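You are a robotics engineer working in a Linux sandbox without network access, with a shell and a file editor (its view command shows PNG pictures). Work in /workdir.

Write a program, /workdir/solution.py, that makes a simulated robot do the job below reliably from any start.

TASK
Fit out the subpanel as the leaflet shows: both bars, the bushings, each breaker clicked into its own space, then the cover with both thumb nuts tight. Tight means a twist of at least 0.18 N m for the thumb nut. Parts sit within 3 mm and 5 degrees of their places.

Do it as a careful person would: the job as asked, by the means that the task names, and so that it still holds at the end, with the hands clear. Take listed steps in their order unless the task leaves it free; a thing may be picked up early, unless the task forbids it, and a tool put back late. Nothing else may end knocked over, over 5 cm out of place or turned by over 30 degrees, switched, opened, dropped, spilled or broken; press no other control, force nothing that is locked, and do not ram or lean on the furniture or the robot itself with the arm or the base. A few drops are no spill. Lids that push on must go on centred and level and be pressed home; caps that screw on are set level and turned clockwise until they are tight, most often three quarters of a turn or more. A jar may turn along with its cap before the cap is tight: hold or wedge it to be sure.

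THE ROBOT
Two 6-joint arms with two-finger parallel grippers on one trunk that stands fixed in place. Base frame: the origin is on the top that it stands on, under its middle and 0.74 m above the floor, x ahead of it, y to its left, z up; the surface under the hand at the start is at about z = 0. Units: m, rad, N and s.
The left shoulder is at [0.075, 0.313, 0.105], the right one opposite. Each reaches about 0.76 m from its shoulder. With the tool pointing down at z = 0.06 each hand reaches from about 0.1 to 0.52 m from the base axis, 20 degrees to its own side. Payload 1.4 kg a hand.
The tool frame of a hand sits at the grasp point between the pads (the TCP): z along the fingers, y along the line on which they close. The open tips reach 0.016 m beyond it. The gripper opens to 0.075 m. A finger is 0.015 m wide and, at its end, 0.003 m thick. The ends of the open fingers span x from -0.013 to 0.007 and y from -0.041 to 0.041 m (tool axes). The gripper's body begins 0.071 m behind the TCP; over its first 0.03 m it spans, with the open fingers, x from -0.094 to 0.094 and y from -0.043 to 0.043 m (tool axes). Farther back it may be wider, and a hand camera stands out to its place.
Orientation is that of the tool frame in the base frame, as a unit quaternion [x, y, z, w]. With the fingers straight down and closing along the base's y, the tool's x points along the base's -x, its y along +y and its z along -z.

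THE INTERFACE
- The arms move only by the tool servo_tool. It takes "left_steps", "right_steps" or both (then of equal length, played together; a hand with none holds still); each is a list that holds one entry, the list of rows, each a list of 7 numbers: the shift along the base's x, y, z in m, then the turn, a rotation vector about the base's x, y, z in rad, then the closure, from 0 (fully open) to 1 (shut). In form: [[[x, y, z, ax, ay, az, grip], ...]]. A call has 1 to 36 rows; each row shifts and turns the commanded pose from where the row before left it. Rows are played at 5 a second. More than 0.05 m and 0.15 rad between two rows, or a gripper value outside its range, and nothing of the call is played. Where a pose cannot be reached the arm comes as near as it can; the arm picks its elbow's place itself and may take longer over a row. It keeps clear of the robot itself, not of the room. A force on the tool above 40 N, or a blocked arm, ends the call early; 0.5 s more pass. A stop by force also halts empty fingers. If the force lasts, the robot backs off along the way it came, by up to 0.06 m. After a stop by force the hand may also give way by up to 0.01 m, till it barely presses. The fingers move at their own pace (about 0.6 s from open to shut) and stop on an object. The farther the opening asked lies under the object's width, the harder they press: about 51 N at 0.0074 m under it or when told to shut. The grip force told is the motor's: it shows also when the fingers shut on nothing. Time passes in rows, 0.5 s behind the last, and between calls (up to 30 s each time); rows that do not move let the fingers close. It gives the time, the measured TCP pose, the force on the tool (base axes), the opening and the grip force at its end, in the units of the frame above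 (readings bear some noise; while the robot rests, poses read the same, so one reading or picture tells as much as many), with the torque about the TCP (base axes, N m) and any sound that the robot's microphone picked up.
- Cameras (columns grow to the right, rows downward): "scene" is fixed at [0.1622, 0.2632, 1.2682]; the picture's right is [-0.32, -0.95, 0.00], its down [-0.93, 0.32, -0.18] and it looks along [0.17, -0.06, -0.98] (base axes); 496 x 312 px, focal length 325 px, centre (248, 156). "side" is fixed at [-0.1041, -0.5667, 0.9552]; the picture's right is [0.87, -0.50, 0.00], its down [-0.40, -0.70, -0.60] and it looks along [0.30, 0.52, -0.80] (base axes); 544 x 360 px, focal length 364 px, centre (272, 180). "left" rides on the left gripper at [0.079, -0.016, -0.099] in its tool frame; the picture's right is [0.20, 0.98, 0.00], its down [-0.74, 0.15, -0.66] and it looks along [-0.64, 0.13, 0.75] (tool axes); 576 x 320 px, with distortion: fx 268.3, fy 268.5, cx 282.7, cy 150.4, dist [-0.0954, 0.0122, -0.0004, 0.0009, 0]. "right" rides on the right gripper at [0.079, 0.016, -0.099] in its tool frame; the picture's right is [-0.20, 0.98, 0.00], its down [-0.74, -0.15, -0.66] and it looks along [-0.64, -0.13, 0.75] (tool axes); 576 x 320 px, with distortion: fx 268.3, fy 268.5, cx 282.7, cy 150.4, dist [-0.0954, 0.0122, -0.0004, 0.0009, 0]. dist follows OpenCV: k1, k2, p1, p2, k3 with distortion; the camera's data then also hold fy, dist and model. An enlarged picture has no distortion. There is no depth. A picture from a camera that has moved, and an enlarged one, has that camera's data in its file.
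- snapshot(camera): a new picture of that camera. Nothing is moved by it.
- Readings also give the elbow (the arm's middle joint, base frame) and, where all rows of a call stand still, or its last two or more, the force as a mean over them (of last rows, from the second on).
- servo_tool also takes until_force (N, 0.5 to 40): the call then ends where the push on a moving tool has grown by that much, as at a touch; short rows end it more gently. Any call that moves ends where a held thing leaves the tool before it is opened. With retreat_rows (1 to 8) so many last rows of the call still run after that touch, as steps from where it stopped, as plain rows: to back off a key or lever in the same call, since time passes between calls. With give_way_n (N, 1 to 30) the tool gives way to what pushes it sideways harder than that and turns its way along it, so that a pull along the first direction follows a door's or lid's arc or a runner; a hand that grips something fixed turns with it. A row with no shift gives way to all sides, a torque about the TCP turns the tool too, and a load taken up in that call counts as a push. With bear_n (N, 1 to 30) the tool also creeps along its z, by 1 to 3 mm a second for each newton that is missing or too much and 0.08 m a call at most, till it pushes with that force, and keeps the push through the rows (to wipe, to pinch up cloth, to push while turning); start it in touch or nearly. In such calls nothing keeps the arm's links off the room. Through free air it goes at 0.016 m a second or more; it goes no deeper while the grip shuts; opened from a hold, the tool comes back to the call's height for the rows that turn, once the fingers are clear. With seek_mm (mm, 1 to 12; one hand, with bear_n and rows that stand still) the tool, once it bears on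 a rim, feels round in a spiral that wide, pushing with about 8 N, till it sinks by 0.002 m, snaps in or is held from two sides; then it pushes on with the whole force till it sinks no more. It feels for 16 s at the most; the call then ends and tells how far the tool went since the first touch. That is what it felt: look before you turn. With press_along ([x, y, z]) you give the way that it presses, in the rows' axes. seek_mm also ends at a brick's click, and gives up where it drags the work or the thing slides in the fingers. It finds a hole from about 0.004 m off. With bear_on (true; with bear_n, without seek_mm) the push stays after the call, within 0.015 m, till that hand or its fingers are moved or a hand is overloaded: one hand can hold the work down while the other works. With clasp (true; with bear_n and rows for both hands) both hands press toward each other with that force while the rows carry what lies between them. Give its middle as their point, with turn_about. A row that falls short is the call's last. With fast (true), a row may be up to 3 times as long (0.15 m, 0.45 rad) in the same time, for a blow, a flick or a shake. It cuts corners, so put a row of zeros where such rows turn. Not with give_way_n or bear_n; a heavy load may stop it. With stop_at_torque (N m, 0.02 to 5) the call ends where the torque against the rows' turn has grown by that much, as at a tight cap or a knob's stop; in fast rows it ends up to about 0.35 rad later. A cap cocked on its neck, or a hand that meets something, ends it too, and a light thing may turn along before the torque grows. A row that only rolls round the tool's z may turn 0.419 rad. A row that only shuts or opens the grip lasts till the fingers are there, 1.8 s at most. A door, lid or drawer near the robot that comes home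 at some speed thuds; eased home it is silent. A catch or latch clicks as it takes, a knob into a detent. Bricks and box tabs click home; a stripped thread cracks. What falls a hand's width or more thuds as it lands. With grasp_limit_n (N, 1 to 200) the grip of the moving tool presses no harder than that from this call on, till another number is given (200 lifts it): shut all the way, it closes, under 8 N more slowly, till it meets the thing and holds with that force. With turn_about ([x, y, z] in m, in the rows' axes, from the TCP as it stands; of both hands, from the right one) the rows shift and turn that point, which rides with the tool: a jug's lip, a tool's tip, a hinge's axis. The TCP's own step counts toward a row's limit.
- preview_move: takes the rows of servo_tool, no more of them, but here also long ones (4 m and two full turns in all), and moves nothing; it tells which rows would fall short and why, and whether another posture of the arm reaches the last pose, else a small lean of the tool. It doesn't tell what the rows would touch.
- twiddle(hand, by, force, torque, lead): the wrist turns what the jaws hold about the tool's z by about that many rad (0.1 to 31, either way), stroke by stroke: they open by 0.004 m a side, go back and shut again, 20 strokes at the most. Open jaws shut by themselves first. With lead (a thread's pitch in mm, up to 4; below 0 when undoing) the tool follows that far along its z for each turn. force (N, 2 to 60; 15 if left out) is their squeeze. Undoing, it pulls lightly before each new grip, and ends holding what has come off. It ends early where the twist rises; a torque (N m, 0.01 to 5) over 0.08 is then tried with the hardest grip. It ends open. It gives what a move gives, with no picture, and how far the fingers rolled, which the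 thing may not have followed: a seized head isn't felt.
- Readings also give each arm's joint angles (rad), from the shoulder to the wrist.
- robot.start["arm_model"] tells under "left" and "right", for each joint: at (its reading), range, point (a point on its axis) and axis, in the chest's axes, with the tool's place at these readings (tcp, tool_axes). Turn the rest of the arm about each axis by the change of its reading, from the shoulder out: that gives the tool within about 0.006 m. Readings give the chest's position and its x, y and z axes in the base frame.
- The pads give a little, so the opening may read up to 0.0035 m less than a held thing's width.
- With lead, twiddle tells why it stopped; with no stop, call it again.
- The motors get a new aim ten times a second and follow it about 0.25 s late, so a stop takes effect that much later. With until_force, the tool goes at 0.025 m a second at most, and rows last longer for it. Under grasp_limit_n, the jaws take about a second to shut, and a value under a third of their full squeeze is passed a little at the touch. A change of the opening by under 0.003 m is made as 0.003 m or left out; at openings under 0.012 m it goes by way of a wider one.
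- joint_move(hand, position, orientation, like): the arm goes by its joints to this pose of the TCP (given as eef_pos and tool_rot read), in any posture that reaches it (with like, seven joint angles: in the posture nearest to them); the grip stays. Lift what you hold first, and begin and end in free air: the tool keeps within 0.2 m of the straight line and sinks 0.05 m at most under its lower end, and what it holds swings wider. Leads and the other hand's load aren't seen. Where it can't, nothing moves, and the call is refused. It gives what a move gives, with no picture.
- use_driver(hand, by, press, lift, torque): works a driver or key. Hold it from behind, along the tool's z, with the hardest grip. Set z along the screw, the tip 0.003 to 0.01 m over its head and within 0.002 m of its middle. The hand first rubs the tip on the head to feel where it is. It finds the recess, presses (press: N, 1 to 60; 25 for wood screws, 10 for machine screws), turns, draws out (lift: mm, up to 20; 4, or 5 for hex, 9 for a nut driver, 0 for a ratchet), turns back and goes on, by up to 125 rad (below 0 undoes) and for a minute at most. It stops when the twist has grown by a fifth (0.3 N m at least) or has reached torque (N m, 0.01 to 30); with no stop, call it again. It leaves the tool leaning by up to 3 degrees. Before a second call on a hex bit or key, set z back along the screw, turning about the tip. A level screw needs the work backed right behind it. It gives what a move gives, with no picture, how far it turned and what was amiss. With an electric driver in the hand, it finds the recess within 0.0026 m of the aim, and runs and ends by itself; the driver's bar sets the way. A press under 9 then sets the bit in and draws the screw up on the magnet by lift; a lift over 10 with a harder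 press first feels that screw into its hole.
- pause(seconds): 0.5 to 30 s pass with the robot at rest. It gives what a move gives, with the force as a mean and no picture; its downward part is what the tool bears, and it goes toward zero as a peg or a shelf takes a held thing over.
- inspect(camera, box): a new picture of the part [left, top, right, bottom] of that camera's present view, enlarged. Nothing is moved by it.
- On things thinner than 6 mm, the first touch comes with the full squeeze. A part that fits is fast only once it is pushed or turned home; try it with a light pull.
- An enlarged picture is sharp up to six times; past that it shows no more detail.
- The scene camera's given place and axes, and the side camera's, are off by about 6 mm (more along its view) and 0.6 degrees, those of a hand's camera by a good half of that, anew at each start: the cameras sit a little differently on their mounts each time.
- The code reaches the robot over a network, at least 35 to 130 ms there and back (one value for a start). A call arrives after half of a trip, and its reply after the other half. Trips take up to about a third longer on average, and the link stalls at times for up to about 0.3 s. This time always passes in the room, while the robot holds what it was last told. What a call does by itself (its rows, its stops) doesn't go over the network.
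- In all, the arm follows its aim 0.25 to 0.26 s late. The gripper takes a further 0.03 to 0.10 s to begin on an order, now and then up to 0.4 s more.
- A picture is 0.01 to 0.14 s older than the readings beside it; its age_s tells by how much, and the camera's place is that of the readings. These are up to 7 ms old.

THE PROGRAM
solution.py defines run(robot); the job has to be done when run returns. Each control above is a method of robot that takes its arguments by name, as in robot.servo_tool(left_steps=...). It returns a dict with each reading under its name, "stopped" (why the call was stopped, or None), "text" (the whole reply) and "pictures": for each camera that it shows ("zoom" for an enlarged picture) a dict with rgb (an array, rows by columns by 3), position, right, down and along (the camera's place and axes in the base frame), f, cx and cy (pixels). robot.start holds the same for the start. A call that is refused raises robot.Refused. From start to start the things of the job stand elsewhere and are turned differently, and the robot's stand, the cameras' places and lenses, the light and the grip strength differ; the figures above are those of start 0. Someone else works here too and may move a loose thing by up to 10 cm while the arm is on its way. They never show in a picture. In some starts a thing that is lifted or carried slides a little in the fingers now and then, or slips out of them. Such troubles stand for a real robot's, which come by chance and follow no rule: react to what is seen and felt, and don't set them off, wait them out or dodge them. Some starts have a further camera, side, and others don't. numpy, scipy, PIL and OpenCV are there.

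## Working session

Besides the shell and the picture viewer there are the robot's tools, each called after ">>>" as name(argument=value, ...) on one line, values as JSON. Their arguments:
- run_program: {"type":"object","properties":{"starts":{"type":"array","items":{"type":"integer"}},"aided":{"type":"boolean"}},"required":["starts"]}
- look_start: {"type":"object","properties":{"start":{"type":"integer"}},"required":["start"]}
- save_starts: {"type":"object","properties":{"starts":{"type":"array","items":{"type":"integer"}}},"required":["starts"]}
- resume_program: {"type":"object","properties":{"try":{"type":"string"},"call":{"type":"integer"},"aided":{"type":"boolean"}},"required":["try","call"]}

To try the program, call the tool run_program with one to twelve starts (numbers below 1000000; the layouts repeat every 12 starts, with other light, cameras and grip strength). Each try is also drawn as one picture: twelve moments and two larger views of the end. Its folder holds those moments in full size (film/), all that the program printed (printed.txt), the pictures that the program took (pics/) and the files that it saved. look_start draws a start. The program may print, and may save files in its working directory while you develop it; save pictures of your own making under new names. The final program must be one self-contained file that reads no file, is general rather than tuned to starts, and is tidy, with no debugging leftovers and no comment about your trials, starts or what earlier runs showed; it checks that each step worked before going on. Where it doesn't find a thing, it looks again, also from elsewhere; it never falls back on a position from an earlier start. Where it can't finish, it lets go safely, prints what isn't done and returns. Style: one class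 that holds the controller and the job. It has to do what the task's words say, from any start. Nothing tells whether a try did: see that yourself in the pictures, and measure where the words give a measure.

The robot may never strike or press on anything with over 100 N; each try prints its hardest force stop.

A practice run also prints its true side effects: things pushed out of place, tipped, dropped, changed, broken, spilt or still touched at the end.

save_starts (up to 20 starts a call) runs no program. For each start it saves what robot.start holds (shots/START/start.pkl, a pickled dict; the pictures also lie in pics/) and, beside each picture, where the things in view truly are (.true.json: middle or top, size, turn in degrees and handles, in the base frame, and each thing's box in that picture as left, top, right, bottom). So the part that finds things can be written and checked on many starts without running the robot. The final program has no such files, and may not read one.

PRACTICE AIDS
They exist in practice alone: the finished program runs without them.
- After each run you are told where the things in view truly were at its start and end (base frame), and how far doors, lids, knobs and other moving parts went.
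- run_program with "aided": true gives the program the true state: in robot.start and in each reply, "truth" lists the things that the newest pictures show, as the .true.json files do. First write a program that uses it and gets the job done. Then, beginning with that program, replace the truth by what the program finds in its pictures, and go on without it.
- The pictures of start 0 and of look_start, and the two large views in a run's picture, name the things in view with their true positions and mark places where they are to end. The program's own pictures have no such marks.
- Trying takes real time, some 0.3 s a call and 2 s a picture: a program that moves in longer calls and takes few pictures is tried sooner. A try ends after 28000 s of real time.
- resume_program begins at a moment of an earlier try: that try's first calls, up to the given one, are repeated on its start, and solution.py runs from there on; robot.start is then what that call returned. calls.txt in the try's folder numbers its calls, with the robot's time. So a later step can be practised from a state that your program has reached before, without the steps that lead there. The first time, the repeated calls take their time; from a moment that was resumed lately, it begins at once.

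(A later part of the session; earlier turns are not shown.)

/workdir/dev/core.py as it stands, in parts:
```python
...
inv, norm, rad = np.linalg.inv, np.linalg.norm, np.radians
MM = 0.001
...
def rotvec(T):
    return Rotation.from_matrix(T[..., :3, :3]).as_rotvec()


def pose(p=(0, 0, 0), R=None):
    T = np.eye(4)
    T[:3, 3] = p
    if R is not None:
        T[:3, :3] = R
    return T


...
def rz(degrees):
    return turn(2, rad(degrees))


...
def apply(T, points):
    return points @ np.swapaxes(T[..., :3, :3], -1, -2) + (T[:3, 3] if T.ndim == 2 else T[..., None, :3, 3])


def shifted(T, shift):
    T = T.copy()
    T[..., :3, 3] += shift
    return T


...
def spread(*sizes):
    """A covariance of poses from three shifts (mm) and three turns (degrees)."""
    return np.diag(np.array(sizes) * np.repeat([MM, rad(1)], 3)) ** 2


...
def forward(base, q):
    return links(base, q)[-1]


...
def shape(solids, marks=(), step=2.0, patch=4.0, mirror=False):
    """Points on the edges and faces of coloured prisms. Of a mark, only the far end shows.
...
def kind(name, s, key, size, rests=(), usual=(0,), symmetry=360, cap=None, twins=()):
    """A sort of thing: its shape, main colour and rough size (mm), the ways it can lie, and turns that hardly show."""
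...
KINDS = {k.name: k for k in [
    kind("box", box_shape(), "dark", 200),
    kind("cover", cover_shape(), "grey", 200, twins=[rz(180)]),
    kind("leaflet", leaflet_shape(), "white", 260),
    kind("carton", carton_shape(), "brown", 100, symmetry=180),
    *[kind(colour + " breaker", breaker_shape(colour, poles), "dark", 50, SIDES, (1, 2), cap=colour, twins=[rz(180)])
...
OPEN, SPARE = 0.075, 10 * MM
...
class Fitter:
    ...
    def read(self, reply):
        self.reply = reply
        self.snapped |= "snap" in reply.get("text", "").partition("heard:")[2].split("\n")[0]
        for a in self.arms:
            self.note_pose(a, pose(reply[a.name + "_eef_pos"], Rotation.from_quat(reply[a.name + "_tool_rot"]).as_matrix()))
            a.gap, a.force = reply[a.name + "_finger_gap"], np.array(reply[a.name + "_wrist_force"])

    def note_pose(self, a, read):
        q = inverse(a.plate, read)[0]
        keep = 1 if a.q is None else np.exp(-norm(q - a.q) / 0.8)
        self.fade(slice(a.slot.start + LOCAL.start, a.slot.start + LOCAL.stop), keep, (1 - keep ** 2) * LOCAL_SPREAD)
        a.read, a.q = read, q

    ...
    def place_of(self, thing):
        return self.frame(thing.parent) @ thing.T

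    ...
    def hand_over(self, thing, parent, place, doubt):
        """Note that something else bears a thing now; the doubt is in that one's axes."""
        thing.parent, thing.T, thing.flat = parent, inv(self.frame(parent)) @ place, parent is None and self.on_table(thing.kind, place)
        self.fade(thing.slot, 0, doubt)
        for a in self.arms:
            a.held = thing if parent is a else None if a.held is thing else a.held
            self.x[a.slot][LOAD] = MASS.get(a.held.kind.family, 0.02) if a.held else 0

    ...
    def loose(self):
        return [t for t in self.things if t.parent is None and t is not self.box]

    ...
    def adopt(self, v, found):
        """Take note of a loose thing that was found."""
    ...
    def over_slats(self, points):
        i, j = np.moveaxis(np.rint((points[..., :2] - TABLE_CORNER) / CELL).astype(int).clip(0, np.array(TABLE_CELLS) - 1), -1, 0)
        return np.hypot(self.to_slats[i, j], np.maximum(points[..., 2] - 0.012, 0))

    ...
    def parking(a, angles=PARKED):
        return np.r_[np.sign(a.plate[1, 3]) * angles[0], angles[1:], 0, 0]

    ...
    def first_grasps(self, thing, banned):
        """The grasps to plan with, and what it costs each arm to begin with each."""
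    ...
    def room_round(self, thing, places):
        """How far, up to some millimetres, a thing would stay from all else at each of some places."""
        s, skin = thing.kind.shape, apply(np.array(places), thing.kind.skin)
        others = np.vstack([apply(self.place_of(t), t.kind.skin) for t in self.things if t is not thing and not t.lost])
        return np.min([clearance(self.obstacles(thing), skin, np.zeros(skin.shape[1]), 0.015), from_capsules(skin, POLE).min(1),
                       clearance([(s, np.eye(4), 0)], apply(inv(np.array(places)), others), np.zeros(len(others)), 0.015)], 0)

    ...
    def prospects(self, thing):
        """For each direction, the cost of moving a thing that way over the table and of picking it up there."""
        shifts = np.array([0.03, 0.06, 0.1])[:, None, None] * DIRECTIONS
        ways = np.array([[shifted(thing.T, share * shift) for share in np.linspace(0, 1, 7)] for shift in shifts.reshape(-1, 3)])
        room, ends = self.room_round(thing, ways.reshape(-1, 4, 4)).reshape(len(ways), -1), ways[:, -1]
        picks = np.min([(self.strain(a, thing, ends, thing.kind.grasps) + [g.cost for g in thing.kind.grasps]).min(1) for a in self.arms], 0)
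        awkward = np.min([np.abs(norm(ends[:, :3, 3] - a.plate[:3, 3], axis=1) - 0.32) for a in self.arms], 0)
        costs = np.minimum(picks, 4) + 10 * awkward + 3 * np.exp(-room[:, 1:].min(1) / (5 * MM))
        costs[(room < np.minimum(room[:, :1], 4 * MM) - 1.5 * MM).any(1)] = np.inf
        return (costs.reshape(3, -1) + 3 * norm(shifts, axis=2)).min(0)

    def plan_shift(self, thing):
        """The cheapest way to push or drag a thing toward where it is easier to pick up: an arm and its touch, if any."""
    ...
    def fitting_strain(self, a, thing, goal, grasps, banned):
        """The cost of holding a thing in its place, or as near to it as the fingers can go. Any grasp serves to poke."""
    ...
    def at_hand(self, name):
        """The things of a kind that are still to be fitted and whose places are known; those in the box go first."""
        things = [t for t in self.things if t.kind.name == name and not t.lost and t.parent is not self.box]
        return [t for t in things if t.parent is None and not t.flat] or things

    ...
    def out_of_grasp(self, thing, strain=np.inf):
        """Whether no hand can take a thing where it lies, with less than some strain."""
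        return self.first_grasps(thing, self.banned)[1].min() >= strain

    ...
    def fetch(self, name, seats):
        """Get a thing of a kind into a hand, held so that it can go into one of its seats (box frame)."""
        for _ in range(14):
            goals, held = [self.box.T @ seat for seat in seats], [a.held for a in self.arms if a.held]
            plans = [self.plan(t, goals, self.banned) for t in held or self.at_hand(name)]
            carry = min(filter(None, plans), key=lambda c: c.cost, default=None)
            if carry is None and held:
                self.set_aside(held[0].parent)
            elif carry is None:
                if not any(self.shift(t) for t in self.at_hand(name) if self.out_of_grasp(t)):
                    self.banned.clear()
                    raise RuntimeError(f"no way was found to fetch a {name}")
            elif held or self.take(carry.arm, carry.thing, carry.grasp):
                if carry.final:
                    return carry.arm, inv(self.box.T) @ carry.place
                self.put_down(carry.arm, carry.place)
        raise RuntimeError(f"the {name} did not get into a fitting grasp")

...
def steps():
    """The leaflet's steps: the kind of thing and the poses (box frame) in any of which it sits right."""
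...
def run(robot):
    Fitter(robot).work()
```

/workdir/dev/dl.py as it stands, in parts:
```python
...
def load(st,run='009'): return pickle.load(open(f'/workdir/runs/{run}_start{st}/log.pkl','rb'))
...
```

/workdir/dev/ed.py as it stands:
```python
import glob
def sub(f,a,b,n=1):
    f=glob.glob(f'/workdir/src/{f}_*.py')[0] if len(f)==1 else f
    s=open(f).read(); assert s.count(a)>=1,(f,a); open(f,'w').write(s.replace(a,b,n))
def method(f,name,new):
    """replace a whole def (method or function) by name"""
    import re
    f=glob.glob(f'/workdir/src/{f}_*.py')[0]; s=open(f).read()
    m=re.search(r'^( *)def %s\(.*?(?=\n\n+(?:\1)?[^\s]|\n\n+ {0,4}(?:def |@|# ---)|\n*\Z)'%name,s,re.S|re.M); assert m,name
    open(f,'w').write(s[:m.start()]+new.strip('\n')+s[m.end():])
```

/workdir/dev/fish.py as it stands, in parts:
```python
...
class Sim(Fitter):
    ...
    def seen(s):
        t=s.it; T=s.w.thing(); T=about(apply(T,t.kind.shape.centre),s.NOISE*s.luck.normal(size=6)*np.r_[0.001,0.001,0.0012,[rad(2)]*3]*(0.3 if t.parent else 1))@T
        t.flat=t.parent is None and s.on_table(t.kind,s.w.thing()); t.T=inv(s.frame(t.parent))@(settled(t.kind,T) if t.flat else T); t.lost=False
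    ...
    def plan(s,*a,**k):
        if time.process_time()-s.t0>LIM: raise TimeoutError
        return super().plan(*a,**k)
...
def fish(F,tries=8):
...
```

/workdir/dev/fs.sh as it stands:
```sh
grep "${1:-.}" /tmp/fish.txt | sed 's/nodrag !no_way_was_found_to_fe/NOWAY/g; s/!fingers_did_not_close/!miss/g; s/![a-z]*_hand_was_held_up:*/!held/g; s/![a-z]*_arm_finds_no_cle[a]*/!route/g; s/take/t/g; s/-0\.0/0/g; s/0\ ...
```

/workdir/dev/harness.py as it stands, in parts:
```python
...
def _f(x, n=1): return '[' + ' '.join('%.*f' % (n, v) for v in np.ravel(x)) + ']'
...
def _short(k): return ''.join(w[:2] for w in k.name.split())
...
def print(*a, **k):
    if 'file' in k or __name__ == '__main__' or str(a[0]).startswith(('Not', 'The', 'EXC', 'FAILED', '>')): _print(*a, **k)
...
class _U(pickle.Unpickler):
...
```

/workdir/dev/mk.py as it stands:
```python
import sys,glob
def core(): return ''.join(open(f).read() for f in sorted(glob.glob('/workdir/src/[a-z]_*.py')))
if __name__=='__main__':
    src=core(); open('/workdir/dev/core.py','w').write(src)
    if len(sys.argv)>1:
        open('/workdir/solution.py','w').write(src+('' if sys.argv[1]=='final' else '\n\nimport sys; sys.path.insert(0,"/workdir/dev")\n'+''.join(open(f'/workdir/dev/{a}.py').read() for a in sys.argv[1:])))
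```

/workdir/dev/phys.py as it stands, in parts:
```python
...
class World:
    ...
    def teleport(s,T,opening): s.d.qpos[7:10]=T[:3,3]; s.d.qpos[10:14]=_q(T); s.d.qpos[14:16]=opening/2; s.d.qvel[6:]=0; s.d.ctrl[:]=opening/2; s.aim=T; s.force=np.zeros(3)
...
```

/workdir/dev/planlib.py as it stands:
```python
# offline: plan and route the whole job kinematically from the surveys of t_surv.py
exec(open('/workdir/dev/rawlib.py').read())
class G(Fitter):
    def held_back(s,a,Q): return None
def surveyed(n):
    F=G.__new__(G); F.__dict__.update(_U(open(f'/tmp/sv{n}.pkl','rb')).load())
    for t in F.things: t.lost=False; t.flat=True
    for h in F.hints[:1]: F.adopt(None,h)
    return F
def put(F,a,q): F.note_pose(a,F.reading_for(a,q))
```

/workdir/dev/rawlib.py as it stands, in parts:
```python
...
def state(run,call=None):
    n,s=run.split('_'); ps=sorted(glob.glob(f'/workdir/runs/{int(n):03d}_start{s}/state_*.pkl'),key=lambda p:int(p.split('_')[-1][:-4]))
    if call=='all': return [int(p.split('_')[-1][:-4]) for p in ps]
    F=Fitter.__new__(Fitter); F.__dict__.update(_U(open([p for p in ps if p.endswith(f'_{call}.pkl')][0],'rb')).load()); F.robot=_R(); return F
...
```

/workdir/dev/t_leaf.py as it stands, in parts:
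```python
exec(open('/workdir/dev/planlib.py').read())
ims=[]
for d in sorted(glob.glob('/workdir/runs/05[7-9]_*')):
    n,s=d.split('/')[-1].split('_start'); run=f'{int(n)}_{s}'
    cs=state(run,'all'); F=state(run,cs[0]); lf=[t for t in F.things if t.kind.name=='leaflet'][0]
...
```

```bash
cd /workdir/dev; export OMP_NUM_THREADS=1 OPENBLAS_NUM_THREADS=1; cat phys.py | cut -c1-260; python3 - <<'E'
from ed import *
sub('h','for t in self.at_hand(name) if self.out_of_grasp(t)):','for t in self.at_hand(name) if self.out_of_grasp(t, 0.7)):')
E
python3 mk.py harness full sab; grep -h "moved\|Someone\|someone" /workdir/runs/05[89]*/printed.txt | head
```

```text
exec(open('/workdir/dev/rawlib.py').read())
import mujoco, copy
def _q(T): q=Rotation.from_matrix(T[:3,:3]).as_quat(); return np.r_[q[3],q[:3]]
def _s(x): return ' '.join('%.6f'%v for v in np.ravel(x))
def _T(p,q): return pose(np.array(p),Rotation.from_quat(np.r_[q[1:],q[0]]).as_matrix())
PMASS={'breaker':0.12,'bar':0.1,'bushing':0.09,'nut':0.07,'cover':0.5}
class World:
    def __init__(s,fixed,k,T,hand=True):
        A=[]
        def geoms(solids,extra=''):
            o=''
            for p in solids: A.append('<mesh name="m%d" vertex="%s"/>'%(len(A),_s(p))); o+='<geom type="mesh" mesh="m%d" %s/>'%(len(A)-1,extra)
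            return o
        W=''.join(geoms([apply(P,x) for x in kk.shape.solids]) for kk,P in fixed)
        sol=k.shape.solids[:1] if k.family=='bar' else k.shape.solids
        from scipy.spatial import ConvexHull
        dens=PMASS[k.family]*(1.6 if 'orange' in k.name else 1)/sum(ConvexHull(x).volume for x in k.shape.solids)
        W+='<body name="t" pos="%s" quat="%s"><freejoint/>%s</body>'%(_s(T[:3,3]),_s(_q(T)),geoms(k.shape.solids,'density="%f" contype="3" conaffinity="3"'%dens)); E=''
        if hand:
            W+='<body name="h" pos="0 0 1"><freejoint/><inertial pos="0 0 -0.03" mass="1" diaginertia="0.004 0.004 0.004"/>'+geoms(PALM[:1],'contype="1" conaffinity="0"')
            for side in(-1,1): W+='<body><joint name="f%d" type="slide" axis="0 %d 0" range="0 0.0375" limited="true" damping="60" armature="0.3"/><inertial pos="0 0 0" mass="0.05" diaginertia="1e-4 1e-4 1e-4"/>%s</body>'%(side,side,geoms([finger(side,0,i,i+2)
            W+='</body>'; E='<equality><joint joint1="f1" joint2="f-1" solref="0.004 1"/></equality><actuator>'+''.join('<position joint="f%d" kp="8000" forcerange="-45 45" forcelimited="true"/>'%x for x in(-1,1))+'</actuator>'
        s.m=mujoco.MjModel.from_xml_string('<mujoco><option timestep="0.001" integrator="implicitfast" cone="elliptic" impratio="5"/><default><geom friction="0.5 0.002 0.0001" solref="0.005 1" solimp="0.95 0.99 0.001"/></default><asset>%s</asset><worldbody><ge
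        s.d=mujoco.MjData(s.m); s.hand=hand; s.aim=None; s.k=k; s.peak=0
    def thing(s): return _T(s.d.qpos[:3],s.d.qpos[3:7])
    def tool(s): return _T(s.d.qpos[7:10],s.d.qpos[10:14])
    def gap(s): return s.d.qpos[14]+s.d.qpos[15]
    def teleport(s,T,opening): s.d.qpos[7:10]=T[:3,3]; s.d.qpos[10:14]=_q(T); s.d.qpos[14:16]=opening/2; s.d.qvel[6:]=0; s.d.ctrl[:]=opening/2; s.aim=T; s.force=np.zeros(3)
    def run(s,secs,to=None,limit=1e9):
        n=int(secs/0.005); A=s.aim
        for i in range(n):
            if s.hand and s.aim is not None:
                if to is not None and i%4==0: s.aim=between(A,to,min(1,(i+4)/n))
                T=s.tool(); f=3000*(s.aim[:3,3]-T[:3,3]); s.force=f; s.peak=max(s.peak,norm(f))
                R=s.aim[:3,:3]@T[:3,:3].T; tq=40*np.array([R[2,1]-R[1,2],R[0,2]-R[2,0],R[1,0]-R[0,1]])/2
                s.d.qfrc_applied[6:9]=f+[0,0,1.1*9.81]; s.d.qfrc_applied[9:12]=T[:3,:3].T@tq; s.m.dof_damping[6:9]=120; s.m.dof_damping[9:12]=1.0
                if norm(f)>limit: s.aim=shifted(T,f/norm(f)*0.001); return True
            mujoco.mj_step(s.m,s.d,5)
def scene(step,box):
    S=steps(); return [(KINDS['box'],box)]+[(KINDS[n],box@seats[0]@mm(z=-THREAD*(n=='nut'))) for n,seats in S[:step]]
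if __name__=='__main__' and sys.argv[0].endswith('phys.py'):
    rng=np.random.default_rng(0); out=[]; S=steps()
    while len(out)<240:
        step=[0,1,2,3,4,5,6,7,8,9,10,11,5,6,7,8,9,10,11,13][len(out)%20]; k=KINDS[S[step][0]]; seat=S[step][1][0]
        if rng.random()<0.6: T=about(seat[:3,3],np.r_[rng.normal(size=2)*0.035,0,rng.normal(size=3)*[0.2,0.2,0.4]])@seat
        else: T=shifted(about(np.zeros(3),np.r_[0,0,0,rng.normal(size=3)*0.3])@rz(rng.uniform(0,360))@k.rests[rng.choice([0,*k.usual])],np.r_[rng.uniform(-1,1,2)*[0.09,0.14],0])
        T=shifted(T,(rng.uniform(0.07,0.12)+0.02*(step==13)-apply(T,k.shape.corners)[:,2].min())*UP)
        w=World(scene(step,np.eye(4)),k,T,False); w.d.qvel[:2]=rng.normal(size=2)*0.08; w.d.qvel[3:6]=rng.normal(size=3)*1.5; w.run(2.0)
        c=apply(w.thing(),k.shape.centre)
        if abs(c[0])<0.1 and abs(c[1])<0.15 and norm(w.d.qvel[:3])<0.01: out.append((step,w.thing()))
    pickle.dump(out,open('/workdir/dev/falls.pkl','wb'))
```

```bash
cd /workdir/dev; export OMP_NUM_THREADS=1 OPENBLAS_NUM_THREADS=1; cat > far.py <<'E'
# things that someone has moved by up to 10 cm: are they still fetched?
exec(open('/workdir/dev/fish.py').read())
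def case(i):
    rng=np.random.default_rng(i); L=i%12
    F=Sim.__new__(Sim); F.__dict__.update(_U(open(f'/tmp/sv{L}.pkl','rb')).load()); F.rng=np.random.default_rng(i); F.luck=np.random.default_rng(i); F.story=[]; F.t0=time.process_time(); F.active=None; F.worst=0; F.robot=_R(); F.banned=[]; F.busy=True
    for h in F.hints[:1]: F.adopt(None,h)
    F.x[:]=0; F.troubled=False; off=np.r_[rng.uniform(-0.03,0.005),rng.uniform(-0.01,0.01),0]
    for t in F.things: t.flat=True; t.lost=False; t.T=shifted(t.T,off)
    for a in F.arms: a.base=a.plate; a.astray=False; a.q=None; F.note_pose(a,forward(a.plate,F.parking(a)))
    F.box.T=pose(F.box.T[:3,3]*[1,1,0]); S=steps(); step=[0,1,0,1,2,3,4,5,6,7,8,13,14,1,2][(i//12)%15]; k=KINDS[S[step][0]]
    for n,seats in S[:step]:
        t=min((t for t in F.loose() if t.kind.name==n),key=lambda t:norm(t.T[:3,3]-F.box.T[:3,3]),default=None)
        if t: t.seat=seats[0]; F.hand_over(t,F.box,F.box.T@seats[0],spread(*[1]*6))
    c=[t for t in F.loose() if t.kind is k]
    if not c: return None
    F.it=t=c[rng.integers(len(c))]; T0=t.T
    for _ in range(200):
        T=shifted(T0,rng.uniform(0.05,0.1)*(rz(rng.uniform(0,360))[:3,0])); sk=apply(T,k.skin)
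        if F.room_round(t,[T])[0]>0.008 and F.over_slats(sk).min()>0.005 and (np.abs(apply(inv(F.box.T),sk)[:,:2])>(0.1,0.15)).any(1).all(): break
    else: return None
    t.T=T; F.seats=S[step][1]; F.step=step; F.moved=T[:3,3]-T0[:3,3]; return F
def one(i):
    F=case(i)
    if F is None: return 0,None
    t=F.it; c=F.plan(t,[F.box.T@s for s in F.seats])
    if c and (not c.grasp.odd or c.grasp.cost<2): return 0,None
    F.w=World([(x.kind,F.place_of(x)) for x in F.things if x is not t],t.kind,t.T); F.w.teleport(pose([0,0,1]),OPEN); F.w.run(0.3); F.seen(); T=t.T; F.w.peak=0; F.t0=time.process_time(); r=fish(F)
    return r,'%3d L%d %s%d %s by%s %s F%.0f %.0fs: '%(i,i%12,_short(t.kind),F.step,_f(T[:2,3]/MM,0),_f(F.moved[:2]/MM,0),'FAIL' if r is None else r,F.w.peak,time.process_time()-F.t0)+' '.join(F.story)
if sys.argv[0].endswith('far.py'):
    from multiprocessing import Pool
    ids=eval(sys.argv[1]); R=Pool(2).map(one,ids,1); open('/tmp/fish.txt','w').write('\n'.join(l for r,l in R if l)+'\n')
    print('failed',sum(r is None for r,l in R),'of',len(R),'hard',sum(l is not None for r,l in R),'retries',sum(r or 0 for r,l in R),[i for i,(r,l) in zip(ids,R) if r is None])
E
time LIM=90 timeout 570 python3 far.py "range(120)" 2>&1 | tail -5; sh fs.sh
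```

```text
failed 1 of 120 hard 15 retries 1 [70]
  2 L2 neba0 [628 -34] by[76 50] 0 F12 9s: t1o/2.8 t1o/2.9 >[001] t1
 12 L0 grba1 [646 355] by[60 -74] 0 F12 3s: t1o/3.0 >[001] t1
 13 L1 grba1 [612 569] by[-7 90] 0 F12 7s: t1o/2.0 t1o/2.5 >[001] t1
 15 L3 grba1 [588 548] by[65 19] 0 F12 4s: t1o/1.9 >[001] t1
 16 L4 grba1 [642 14] by[80 11] 0 F12 4s: t1o/2.1 >[001] t1
 17 L5 grba1 [644 60] by[86 8] 0 F12 2s: t1o/3.0 >[001] t1
 20 L8 grba1 [624 709] by[63 31] 0 F12 2s: t1o/3.3 >[001] t1
 21 L9 grba1 [636 45] by[72 45] 0 F12 6s: t1o/2.4 t1o/3.1 >[001] t1
 22 L10 grba1 [612 -43] by[73 -6] 0 F12 4s: t1o/2.1 >[001] t1
 32 L8 neba0 [475 839] by[-30 62] 0 F12 3s: t1o/2.5 >[001] t1
 40 L4 grba1 [658 42] by[90 36] 0 F12 5s: t1o/3.3 t1o/2.6 >[001] t1
 44 L8 grba1 [625 660] by[69 -14] 1 F12 4s: !no_way_was_found_to_fe t1o/2.6 >[001] t1
 46 L10 grba1 [643 12] by[83 49] 0 F12 5s: t1o/2.0 >[001] t1
 47 L11 grba1 [576 773] by[58 44] 0 F12 2s: t1o/2.3 >[001] t1
 70 L10 bu3 [498 97] by[19 70] FAIL F0 1s: !no_way_was_found_to_fe !no_way_was_found_to_fe !no_way_was_found_to_fe !no_way_was_fou
real	1m42.231s
user	3m14.576s
sys	0m3.122s
```

```bash
cd /workdir/dev; export OMP_NUM_THREADS=1 OPENBLAS_NUM_THREADS=1; cat > x15.py <<'E'
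exec(open('/workdir/dev/far.py').read())
F=case(int(sys.argv[1])); t=F.it
for x in F.things:
    if norm(F.place_of(x)[:3,3]-t.T[:3,3])<0.35: print(x.kind.name,_f(F.place_of(x)[:3,3]/MM,0),_f(np.degrees(rotvec(F.place_of(x))),0))
g,b=F.first_grasps(t,[]); print(b.min(1),len(g),len(t.kind.grasps))
goals=[F.box.T@s for s in F.seats]
at=np.array([[F.fitting_strain(a,t,goal,g,[]) for a in F.arms] for goal in goals]); print('goal',at.min((0,2)))
print(_f(F.prospects(t))); a,touch=F.plan_shift(t); print(a and (a.name,touch.on_top,touch.direction,touch.cost))
E
python3 x15.py 70; time LIM=90 timeout 500 python3 far.py "range(120,480)" 2>&1 | tail -5; sh fs.sh "FAIL\|drag\|!"
```

```text
cover [202 25 13] [-2 -0 -78]
bushing [498 98 -0] [0 -0 105]
[0.0282 0.0491] 192 192
goal [inf inf]
[2.2 2.2 2.1 2.0 2.0 1.9 1.8 1.6 1.3 1.2 1.1 1.1 1.2 1.4 1.6 1.8 1.9 2.0 2.1 2.1 2.2 2.2 2.2 2.2]
('left', False, array([-0.866,  0.5  ,  0.   ]), np.float64(0.21094761588212982))
failed 5 of 360 hard 32 retries 1 [250, 293, 346, 382, 406]
165 L9 grba1 [637 -33] by[83 -31] 1 F12 12s: !no_way_was_found_to_fe drag t1o/4.3 >[001] t1
196 L4 grba1 [651 -36] by[77 -39] 0 F13 24s: drag drag drag t1o/3.6 >[001] t1
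212 L8 neba0 [556 815] by[37 45] 0 F12 15s: drag drag drag t1o/2.1 >[001] t1
220 L4 grba1 [656 -50] by[82 -47] 0 F12 33s: drag drag t1o/4.7 drag drag t1o/3.0 >[001] t1
224 L8 grba1 [632 724] by[62 51] 0 F12 6s: drag t1o/4.0 >[001] t1
250 L10 bu3 [532 35] by[61 9] FAIL F0 1s: !no_way_was_found_to_fe !no_way_was_found_to_fe !no_way_was_found_to_fe !no_way_was_foun
293 L5 whbr7 [585 -794] by[55 -29] FAIL F11 37s: drag drag drag drag drag drag NOWAY drag NOWAY NOWAY
346 L10 grba1 [578 6] by[40 36] FAIL F0 0s: !no_way_was_found_to_fe !no_way_was_found_to_fe !no_way_was_found_to_fe !no_way_was_fo
373 L1 grba1 [699 517] by[79 42] 0 F12 8s: drag t1o/5.1 >[001] t1
380 L8 grba1 [635 634] by[76 -35] 0 F12 7s: drag t1o/2.1 >[001] t1
382 L10 grba1 [611 -11] by[74 19] FAIL F0 37s: !no_way_was_found_to_fe !no_way_was_found_to_fe !no_way_was_found_to_fe !no_way_was
392 L8 neba0 [542 862] by[34 90] 0 F12 9s: drag drag t1o/2.3 >[001] t1
406 L10 grba1 [434 -33] by[-99 7] FAIL F0 0s: !no_way_was_found_to_fe !no_way_was_found_to_fe !no_way_was_found_to_fe !no_way_was_
real	5m9.531s
user	10m3.435s
sys	0m4.809s
```

```bash
cd /workdir/dev; export OMP_NUM_THREADS=1 OPENBLAS_NUM_THREADS=1; cat > x16.py <<'E'
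exec(open('/workdir/dev/planlib.py').read())
rows=[]
for d in sorted(glob.glob('/workdir/runs/0[3-5]*')):
    n,s=d.split('/')[-1].split('_start'); run=f'{int(n)}_{s}'
    try: c=state(run,'all'); F=state(run,c[-1])
    except Exception as e: continue
    if F.box is None: continue
    a=min(F.arms,key=lambda a:abs(a.base[1,3]-F.box.T[1,3])); rows.append((int(s)%12,int(s),_f((F.box.T-a.base)[:2,3]/MM,0),_f((a.base-a.plate)[:2,3]/MM,0)))
for L in range(12):
    F=surveyed(L); a=min(F.arms,key=lambda a:abs(a.base[1,3]-F.box.T[1,3]))
    print(L,'sv',_f((F.box.T-a.plate)[:2,3]/MM,0),' '.join('%d%s'%(r[1],r[2]) for r in sorted(set(rows)) if r[0]==L).replace('[','(').replace(']',')'))
E
python3 x16.py
```

```text
0 sv [247 -155] 144(215 -152) 156(215 -152) 156(215 -152) 300(215 -150) 312(214 -150) 1008(214 -152)
1 sv [235 -144] 301(230 -149) 325(231 -148)
2 sv [186 -5] 134(189 0) 146(189 -1) 158(188 -2) 314(189 -1) 2006(189 -1)
3 sv [230 -152] 315(216 -148) 3003(214 -149)
4 sv [187 -0] 136(161 -7) 148(162 -7) 304(162 -7) 328(162 -7) 1000(162 -6) 1000(162 -6) 1000(163 -6)
5 sv [240 -6] 149(224 2) 161(224 1) 161(225 -1) 305(225 2) 329(224 -0) 1013(225 -1)
6 sv [191 -8] 138(181 2) 210(181 0) 318(181 1)
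7 sv [242 -4] 331(219 -2)
8 sv [237 40] 164(219 48) 308(218 51) 332(218 50)
9 sv [182 -7] 141(169 -1) 153(169 -0) 333(169 -0) 2001(170 -2)
10 sv [168 9] 142(167 3) 142(167 4) 142(168 2) 154(167 3) 202(167 2) 202(168 2) 202(168 3) 214(167 2) 214(167 2) 214(168 2) 214(168 2) 214(168 3) 226(167 2) 238(167 2) 238(168 2) 238(169 3) 250(168 3) 250(168 3) 262(168 1) 274(167 3) 286(168 2) 298(167 2) 298(167 3) 298(167 3) 310(167 3) 322(167 4)
11 sv [187 -91] 143(183 -101) 203(183 -100) 323(182 -101)
```

```bash
cd /workdir/dev; export OMP_NUM_THREADS=1 OPENBLAS_NUM_THREADS=1; cat > x15.py <<'E'
exec(open('/workdir/dev/far.py').read())
F=case(int(sys.argv[1])); t=F.it
for x in F.things:
    if norm(F.place_of(x)[:3,3]-t.T[:3,3])<0.35: print(x.kind.name,_f(F.place_of(x)[:3,3]/MM,0),_f(np.degrees(rotvec(F.place_of(x))),0))
F.w=World([(x.kind,F.place_of(x)) for x in F.things if x is not t],t.kind,t.T); F.w.teleport(pose([0,0,1]),OPEN); F.w.run(0.3); F.seen()
ps=F.plan_shift
def plan_shift(th):
    a,touch=ps(th); print(_f(apply(th.T,th.kind.shape.centre)/MM,0),_f(th.T[2,:3]),_f(F.prospects(th),0),a and (a.name,touch.on_top,_f(touch.direction[:2],2),round(touch.cost,2),_f((th.T@touch.G)[:3,2],2))); return a,touch
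F.plan_shift=plan_shift; print(fish(F),F.story)
E
LIM=200 python3 x15.py 293
```

```text
yellow breaker [335 -695 12] [-60 83 -83]
white breaker [585 -792 12] [-53 -90 90]
nut [256 -868 0] [-0 -0 -4]
[555 -810 12] [0.0 -1.0 0.0] [8 8 8 8 8 8 8 8 8 7 7 8 8 8 8 8 8 8 8 9 9 9 9 9] ('right', False, '[0.87 0.50]', np.float64(1.43), '[0.49 -0.60 -0.63]')
[571 -801 12] [0.0 -1.0 0.0] [9 9 8 8 8 8 8 8 8 8 8 8 8 8 8 8 8 8 9 9 9 9 9 9] ('right', False, '[0.87 0.50]', np.float64(1.46), '[0.56 -0.57 -0.61]')
[587 -793 12] [0.0 -1.0 0.0] [9 9 9 8 8 8 8 8 8 8 8 8 8 8 8 8 8 9 9 9 9 9 9 9] ('right', False, '[0.97 0.26]', np.float64(1.51), '[0.54 -0.56 -0.63]')
[600 -790 12] [0.0 -1.0 0.0] [9 9 9 9 8 8 8 8 8 8 8 8 8 8 8 8 9 9 9 9 9 9 9 9] ('right', False, '[0.97 0.26]', np.float64(1.5), '[0.46 -0.61 -0.65]')
[616 -787 12] [0.0 -1.0 0.0] [9 9 9 9 9 8 8 8 8 8 8 8 8 8 9 9 9 9 9 9 9 9 9 9] None
[617 -787 12] [0.0 -1.0 0.0] [9 9 9 9 9 9 8 8 8 8 8 8 8 8 9 9 9 9 9 9 9 9 9 9] ('right', False, '[1.00 0.00]', np.float64(1.6), '[0.72 -0.35 -0.60]')
[633 -787 12] [0.0 -1.0 0.0] [9 9 9 9 9 9 8 8 8 8 8 8 8 8 9 9 9 9 9 9 9 9 9 9] ('right', False, '[1.00 0.00]', np.float64(1.68), '[0.80 -0.31 -0.52]')
[649 -784 12] [0.0 -1.0 0.0] [9 9 9 9 9 9 9 9 8 8 8 8 8 9 9 9 9 9 9 9 9 9 9 9] None
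[648 -786 12] [0.0 -1.0 0.0] [9 9 9 9 9 9 9 8 8 8 8 8 8 9 9 9 9 9 9 9 9 9 9 9] None
None ['drag', 'drag', 'drag', 'drag', 'nodrag', '!no_way_was_found_to_fe', 'drag', 'drag', 'nodrag', '!no_way_was_found_to_fe', 'nodrag', '!no_way_was_found_to_fe']
```

```bash
cd /workdir/dev; export OMP_NUM_THREADS=1 OPENBLAS_NUM_THREADS=1; python3 - <<'E'
from ed import *
sub('g','costs = np.minimum(picks, 4) + 10 * awkward + 3 *','costs = np.minimum(picks, 4) + np.maximum(10 * awkward, 50 * awkward - 8) + 3 *')
sub('/workdir/dev/far.py','off=np.r_[rng.uniform(-0.03,0.005),rng.uniform(-0.01,0.01),0]','off=np.r_[[(-32,3),(-5,-5),(3,4),(-15,4),(-25,-7),(-16,7),(-10,9),(-23,2),(-19,10),(-13,7),(-1,-6),(-4,-10)][L],0]*MM')
E
python3 mk.py harness full sab; time LIM=90 timeout 570 python3 far.py "range(120,600)" 2>&1 | tail -5; sh fs.sh "FAIL\|drag\|!"
```

```text
failed 0 of 480 hard 28 retries 2 []
196 L4 grba1 [625 -41] by[77 -39] 0 F12 14s: drag t1o/3.4 >[001] t1
212 L8 neba0 [488 859] by[-22 76] 0 F12 8s: drag t1o/2.1 >[001] t1
224 L8 grba1 [560 765] by[-2 77] 0 F12 9s: drag t1o/3.8 >[001] t1
381 L9 grba1 [639 -28] by[85 -31] 2 F12 22s: !no_way_was_found_to_fe drag !no_way_was_found_to_fe t1o/3.5 >[001] t1
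497 L5 nu13 [268 -947] by[21 -79] 0 F11 9s: drag t1o/1.8 >[001] t1
560 L8 grba1 [637 693] by[74 4] 0 F12 9s: drag drag t1o/2.5 >[001] t1
572 L8 neba0 [518 866] by[6 80] 0 F12 12s: drag drag drag t1o/2.3 >[001] t1
real	5m44.582s
user	11m4.123s
sys	0m5.316s
```

```bash
cd /workdir/dev; export OMP_NUM_THREADS=1 OPENBLAS_NUM_THREADS=1; time timeout 570 python3 fish.py "range(60)" 2>&1 | tail -5; W=170 sh fs.sh "FAIL\|drag"
```

```text
failed 4 of 60 retries 3 [20, 21, 22, 40]
 20 L1 neba0 [-75 18 12] up[0 0 1.0] FAIL F15 102s: drag drag
 21 L0 grba1 [-78 -96 12] up[0 0 1.0] FAIL F11 116s: drag drag
 22 L2 bu2 [-77 50 16] up[0 0 1.0] FAIL F22 71s: t0o/2.3 t0o/3.0 !held t0o/3.5 !miss drag
 40 L4 neba0 [-79 52 12] up[0 0 1.0] FAIL F9 100s: drag drag
real	7m6.507s
user	13m47.910s
sys	0m7.901s
```

```bash
cd /workdir/dev; python3 mk.py harness full sab; cp -r ../src ../src_060
```

```text
(no output)
```

>>> run_program(starts=[328,336,340,343,344,347], aided=true)

```text
start 328: the program ran to its end; ended at 1380 s after 1029 calls; force stops 0; side effects: none; picture: runs/060_start328/film.png
truly, at the start (base frame, m): neutral bar middle [0.479, 0.205, 0.008], turned 137.0 degrees; ground bar middle [0.573, 0.001, 0.008], turned -132.0 degrees; cable bushing middle [0.404, -0.226, 0.013], turned -79.0 degrees; cable bushing middle [0.463, -0.38, 0.013], turned 79.0 degrees; cable bushing middle [0.298, -0.529, 0.013], turned -107.0 degrees; subpanel cover middle [0.368, 0.081, 0.019], turned -4.0 degrees; orange double breaker middle [0.052, -0.497, 0.025], turned 60.0 degrees; yellow breaker middle [0.198, -0.499, 0.013], turned -73.0 degrees; white breaker middle [0.184, -0.632, 0.012], turned -153.0 degrees; blue breaker middle [0.391, -0.488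, 0.012], turned 48.0 degrees; yellow breaker middle [0.312, -0.669, 0.012], turned -86.0 degrees; yellow breaker middle [0.165, -0.854, 0.012], turned 143.0 degrees; white breaker middle [0.338, -0.826, 0.012], turned -142.0 degrees; thumb nut middle [0.071, -0.644, 0.008], turned 68.0 degrees; thumb nut middle [0.39, -0.571, 0.008], turned -138.0 degrees; leaflet middle [0.612, -0.313, 0.133], turned -85.0 degrees
truly, at the end (base frame, m): neutral bar middle [0.195, -0.243, 0.034], turned 90.0 degrees; ground bar middle [0.193, -0.358, 0.034], turned 90.0 degrees; cable bushing middle [0.151, -0.3, 0.049], turned -90.0 degrees; cable bushing middle [0.151, -0.37, 0.049], turned -90.0 degrees; cable bushing middle [0.152, -0.23, 0.049], turned -90.0 degrees; subpanel cover middle [0.246, -0.301, 0.073], turned -90.0 degrees; orange double breaker middle [0.271, -0.224, 0.047], turned -90.0 degrees; yellow breaker middle [0.271, -0.338, 0.047], turned -90.0 degrees; white breaker middle [0.271, -0.287, 0.047], turned -90.0 degrees; blue breaker middle [0.271, -0.313, 0.047], turned -90.0 degrees; yellow breaker middle [0.271, -0.262, 0.047], turned -90.0 degrees; yellow breaker middle [0.271, -0.363, 0.047], turned -90.0 degrees; white breaker middle [0.271, -0.389, 0.047], turned -90.0 degrees; thumb nut middle [0.21, -0.174, 0.072], turned 116.0 degrees; thumb nut middle [0.21, -0.426, 0.072], turned 116.0 degrees
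The subpanel is fitted out.

start 336: the program ran to its end; ended at 2448 s after 1530 calls; force stops 0; side effects: none; picture: runs/060_start336/film.png
truly, at the start (base frame, m): neutral bar middle [0.49, 0.297, 0.008], turned -96.0 degrees; ground bar middle [0.596, 0.421, 0.008], turned -112.0 degrees; cable bushing middle [0.636, 0.502, 0.013], turned 3.0 degrees; cable bushing middle [0.408, 0.335, 0.013], turned 31.0 degrees; cable bushing middle [0.435, 0.181, 0.013], turned -93.0 degrees; subpanel cover middle [0.355, 0.546, 0.021], turned -97.0 degrees; orange double breaker middle [0.419, -0.171, 0.025], turned -139.0 degrees; yellow breaker middle [0.207, -0.182, 0.012], turned 104.0 degrees; white breaker middle [0.496, 0.021, 0.012], turned 27.0 degrees; blue breaker middle [0.128, 0.049, 0.012], turned -124.0 degrees; yellow breaker middle [0.274, -0.424, 0.012], turned 107.0 degrees; yellow breaker middle [0.427, 0.043, 0.012], turned 178.0 degrees; white breaker middle [0.51, -0.285, 0.012], turned -170.0 degrees; thumb nut middle [0.098, -0.182, 0.008], turned 163.0 degrees; thumb nut middle [0.502, -0.064, 0.008], turned 101.0 degrees; cable staple carton middle [0.67, -0.35, 0.035], turned -99.0 degrees
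truly, at the end (base frame, m): neutral bar middle [0.244, 0.208, 0.034], turned -90.0 degrees; ground bar middle [0.244, 0.093, 0.034], turned 90.0 degrees; cable bushing middle [0.202, 0.08, 0.049], turned -90.0 degrees; cable bushing middle [0.201, 0.22, 0.049], turned -90.0 degrees; cable bushing middle [0.202, 0.15, 0.049], turned -90.0 degrees; subpanel cover middle [0.295, 0.149, 0.073], turned -90.0 degrees; orange double breaker middle [0.321, 0.226, 0.047], turned -90.0 degrees; yellow breaker middle [0.321, 0.188, 0.047], turned -90.0 degrees; white breaker middle [0.321, 0.061, 0.047], turned -90.0 degrees; blue breaker middle [0.321, 0.137, 0.047], turned -90.0 degrees; yellow breaker middle [0.321, 0.112, 0.047], turned -90.0 degrees; yellow breaker middle [0.321, 0.087, 0.047], turned -90.0 degrees; white breaker middle [0.321, 0.163, 0.047], turned -89.0 degrees; thumb nut middle [0.26, 0.024, 0.072], turned -79.0 degrees; thumb nut middle [0.26, 0.276, 0.072], turned 54.0 degrees
The subpanel is fitted out.

start 340: the program ran to its end; ended at 1424 s after 1069 calls; force stops 0; side effects: none; picture: runs/060_start340/film.png
truly, at the start (base frame, m): neutral bar middle [0.479, 0.205, 0.008], turned 137.0 degrees; ground bar middle [0.573, 0.001, 0.008], turned -132.0 degrees; cable bushing middle [0.404, -0.226, 0.013], turned -79.0 degrees; cable bushing middle [0.463, -0.38, 0.013], turned 79.0 degrees; cable bushing middle [0.298, -0.529, 0.013], turned -107.0 degrees; subpanel cover middle [0.368, 0.081, 0.019], turned -4.0 degrees; orange double breaker middle [0.052, -0.497, 0.025], turned 60.0 degrees; yellow breaker middle [0.198, -0.499, 0.013], turned -73.0 degrees; white breaker middle [0.184, -0.632, 0.012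], turned -153.0 degrees; blue breaker middle [0.391, -0.488, 0.012], turned 48.0 degrees; yellow breaker middle [0.312, -0.669, 0.012], turned -86.0 degrees; yellow breaker middle [0.165, -0.854, 0.012], turned 143.0 degrees; white breaker middle [0.338, -0.826, 0.012], turned -142.0 degrees; thumb nut middle [0.071, -0.644, 0.008], turned 68.0 degrees; thumb nut middle [0.39, -0.571, 0.008], turned -138.0 degrees; leaflet middle [0.612, -0.313, 0.133], turned -85.0 degrees
truly, at the end (base frame, m): neutral bar middle [0.195, -0.243, 0.034], turned 90.0 degrees; ground bar middle [0.194, -0.358, 0.034], turned 90.0 degrees; cable bushing middle [0.151, -0.3, 0.049], turned -90.0 degrees; cable bushing middle [0.152, -0.37, 0.049], turned -90.0 degrees; cable bushing middle [0.151, -0.23, 0.049], turned 90.0 degrees; subpanel cover middle [0.245, -0.3, 0.073], turned -90.0 degrees; orange double breaker middle [0.271, -0.224, 0.047], turned -90.0 degrees; yellow breaker middle [0.271, -0.338, 0.047], turned -90.0 degrees; white breaker middle [0.271, -0.287, 0.047], turned -90.0 degrees; blue breaker middle [0.271, -0.313, 0.047], turned -90.0 degrees; yellow breaker middle [0.271, -0.262, 0.047], turned -90.0 degrees; yellow breaker middle [0.271, -0.363, 0.047], turned -90.0 degrees; white breaker middle [0.271, -0.389, 0.047], turned -90.0 degrees; thumb nut middle [0.21, -0.174, 0.072], turned 113.0 degrees; thumb nut middle [0.21, -0.426, 0.072], turned 160.0 degrees
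The subpanel is fitted out.

start 343: the program ran to its end; ended at 1480 s after 1099 calls; force stops 1, the hardest at 42 N; side effects: none; picture: runs/060_start343/film.png
truly, at the start (base frame, m): neutral bar middle [0.46, 0.076, 0.008], turned -77.0 degrees; ground bar middle [0.568, 0.033, 0.008], turned -15.0 degrees; cable bushing middle [0.497, -0.156, 0.013], turned -54.0 degrees; cable bushing middle [0.5, -0.039, 0.013], turned 124.0 degrees; cable bushing middle [0.446, -0.44, 0.013], turned 162.0 degrees; subpanel cover middle [0.271, 0.075, 0.023], turned -63.0 degrees; orange double breaker middle [0.508, -0.564, 0.025], turned 18.0 degrees; yellow breaker middle [0.439, -0.242, 0.012], turned -168.0 degrees; white breaker middle [0.259, -0.498, 0.012], turned 130.0 degrees; blue breaker middle [0.033, -0.527, 0.012], turned -70.0 degrees; yellow breaker middle [0.373, -0.708, 0.012], turned -1.0 degrees; yellow breaker middle [0.401, -0.555, 0.012], turned -179.0 degrees; white breaker middle [0.093, -0.645, 0.012], turned 59.0 degrees; thumb nut middle [0.216, -0.83, 0.008], turned 142.0 degrees; thumb nut middle [0.378, -0.79, 0.008], turned 18.0 degrees; leaflet middle [0.655, -0.265, 0.133], turned -92.0 degrees
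truly, at the end (base frame, m): neutral bar middle [0.245, -0.243, 0.034], turned -90.0 degrees; ground bar middle [0.244, -0.358, 0.034], turned 90.0 degrees; cable bushing middle [0.202, -0.3, 0.049], turned 90.0 degrees; cable bushing middle [0.202, -0.37, 0.049], turned 90.0 degrees; cable bushing middle [0.201, -0.23, 0.049], turned -90.0 degrees; subpanel cover middle [0.296, -0.299, 0.073], turned -90.0 degrees; orange double breaker middle [0.321, -0.224, 0.047], turned -90.0 degrees; yellow breaker middle [0.321, -0.363, 0.047], turned -90.0 degrees; white breaker middle [0.321, -0.389, 0.047], turned -90.0 degrees; blue breaker middle [0.321, -0.313, 0.047], turned -90.0 degrees; yellow breaker middle [0.321, -0.262, 0.047], turned -90.0 degrees; yellow breaker middle [0.321, -0.338, 0.047], turned -90.0 degrees; white breaker middle [0.321, -0.287, 0.047], turned -90.0 degrees; thumb nut middle [0.26, -0.174, 0.072], turned 3.0 degrees; thumb nut middle [0.26, -0.426, 0.072], turned -169.0 degrees
The subpanel is fitted out.

start 344: the program ran to its end; ended at 1394 s after 1014 calls; force stops 0; side effects: none; picture: runs/060_start344/film.png
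truly, at the start (base frame, m): neutral bar middle [0.527, 0.785, 0.008], turned -132.0 degrees; ground bar middle [0.578, 0.688, 0.008], turned 2.0 degrees; cable bushing middle [0.492, 0.27, 0.013], turned 132.0 degrees; cable bushing middle [0.474, 0.669, 0.013], turned 177.0 degrees; cable bushing middle [0.424, 0.529, 0.013], turned 108.0 degrees; subpanel cover middle [0.28, 0.672, 0.023], turned -92.0 degrees; orange double breaker middle [0.035, -0.111, 0.025], turned -111.0 degrees; yellow breaker middle [0.447, 0.376, 0.012], turned 3.0 degrees; white breaker middle [0.13, 0.049, 0.012], turned -55.0 degrees; blue breaker middle [0.331, -0.159, 0.012], turned -147.0 degrees; yellow breaker middle [0.308, 0.103, 0.012], turned 82.0 degrees; yellow breaker middle [0.427, 0.173, 0.012], turned -89.0 degrees; white breaker middle [0.409, 0.041, 0.012], turned -91.0 degrees; thumb nut middle [0.319, 0.179, 0.008], turned 0.0 degrees; thumb nut middle [0.309, 0.026, 0.008], turned 150.0 degrees; cable staple carton middle [0.67, -0.15, 0.035], turned -99.0 degrees
truly, at the end (base frame, m): neutral bar middle [0.244, 0.408, 0.034], turned -90.0 degrees; ground bar middle [0.244, 0.291, 0.034], turned 90.0 degrees; cable bushing middle [0.202, 0.35, 0.049], turned -90.0 degrees; cable bushing middle [0.201, 0.28, 0.049], turned 90.0 degrees; cable bushing middle [0.202, 0.42, 0.049], turned 90.0 degrees; subpanel cover middle [0.296, 0.35, 0.073], turned -90.0 degrees; orange double breaker middle [0.321, 0.426, 0.047], turned -90.0 degrees; yellow breaker middle [0.321, 0.286, 0.047], turned -90.0 degrees; white breaker middle [0.321, 0.363, 0.047], turned -90.0 degrees; blue breaker middle [0.321, 0.337, 0.047], turned -90.0 degrees; yellow breaker middle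 [0.321, 0.388, 0.047], turned -90.0 degrees; yellow breaker middle [0.321, 0.312, 0.047], turned -90.0 degrees; white breaker middle [0.321, 0.261, 0.047], turned -90.0 degrees; thumb nut middle [0.26, 0.224, 0.072], turned 73.0 degrees; thumb nut middle [0.26, 0.476, 0.072], turned 99.0 degrees
The subpanel is fitted out.

start 347: the program ran to its end; ended at 1451 s after 1056 calls; force stops 0; side effects: none; picture: runs/060_start347/film.png
truly, at the start (base frame, m): neutral bar middle [0.453, 0.635, 0.008], turned 100.0 degrees; ground bar middle [0.522, 0.712, 0.008], turned 67.0 degrees; cable bushing middle [0.436, 0.326, 0.013], turned -112.0 degrees; cable bushing middle [0.559, 0.577, 0.013], turned 2.0 degrees; cable bushing middle [0.446, 0.527, 0.013], turned -49.0 degrees; subpanel cover middle [0.225, 0.568, 0.023], turned -110.0 degrees; orange double breaker middle [0.425, 0.145, 0.025], turned -32.0 degrees; yellow breaker middle [0.045, -0.129, 0.012], turned -172.0 degrees; white breaker middle [0.246, -0.153, 0.012], turned 9.0 degrees; blue breaker middle [0.31, -0.193, 0.012], turned -82.0 degrees; yellow breaker middle [0.193, -0.366, 0.012], turned 71.0 degrees; yellow breaker middle [0.464, -0.079, 0.012], turned 60.0 degrees; white breaker middle [0.367, -0.356, 0.012], turned 171.0 degrees; thumb nut middle [0.307, -0.08, 0.008], turned 75.0 degrees; thumb nut middle [0.441, 0.031, 0.008], turned 74.0 degrees; cable staple carton middle [0.62, -0.3, 0.035], turned -99.0 degrees
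truly, at the end (base frame, m): neutral bar middle [0.194, 0.258, 0.034], turned 90.0 degrees; ground bar middle [0.195, 0.143, 0.034], turned -90.0 degrees; cable bushing middle [0.152, 0.27, 0.049], turned -90.0 degrees; cable bushing middle [0.151, 0.13, 0.049], turned -90.0 degrees; cable bushing middle [0.152, 0.2, 0.049], turned 90.0 degrees; subpanel cover middle [0.246, 0.2, 0.073], turned -90.0 degrees; orange double breaker middle [0.271, 0.276, 0.047], turned -90.0 degrees; yellow breaker middle [0.271, 0.238, 0.047], turned -90.0 degrees; white breaker middle [0.271, 0.213, 0.047], turned -90.0 degrees; blue breaker middle [0.271, 0.187, 0.047], turned -90.0 degrees; yellow breaker middle [0.271, 0.137, 0.047], turned -90.0 degrees; yellow breaker middle [0.271, 0.162, 0.047], turned -90.0 degrees; white breaker middle [0.271, 0.111, 0.047], turned -90.0 degrees; thumb nut middle [0.21, 0.326, 0.072], turned -140.0 degrees; thumb nut middle [0.21, 0.074, 0.072], turned 26.0 degrees
The subpanel is fitted out.
```

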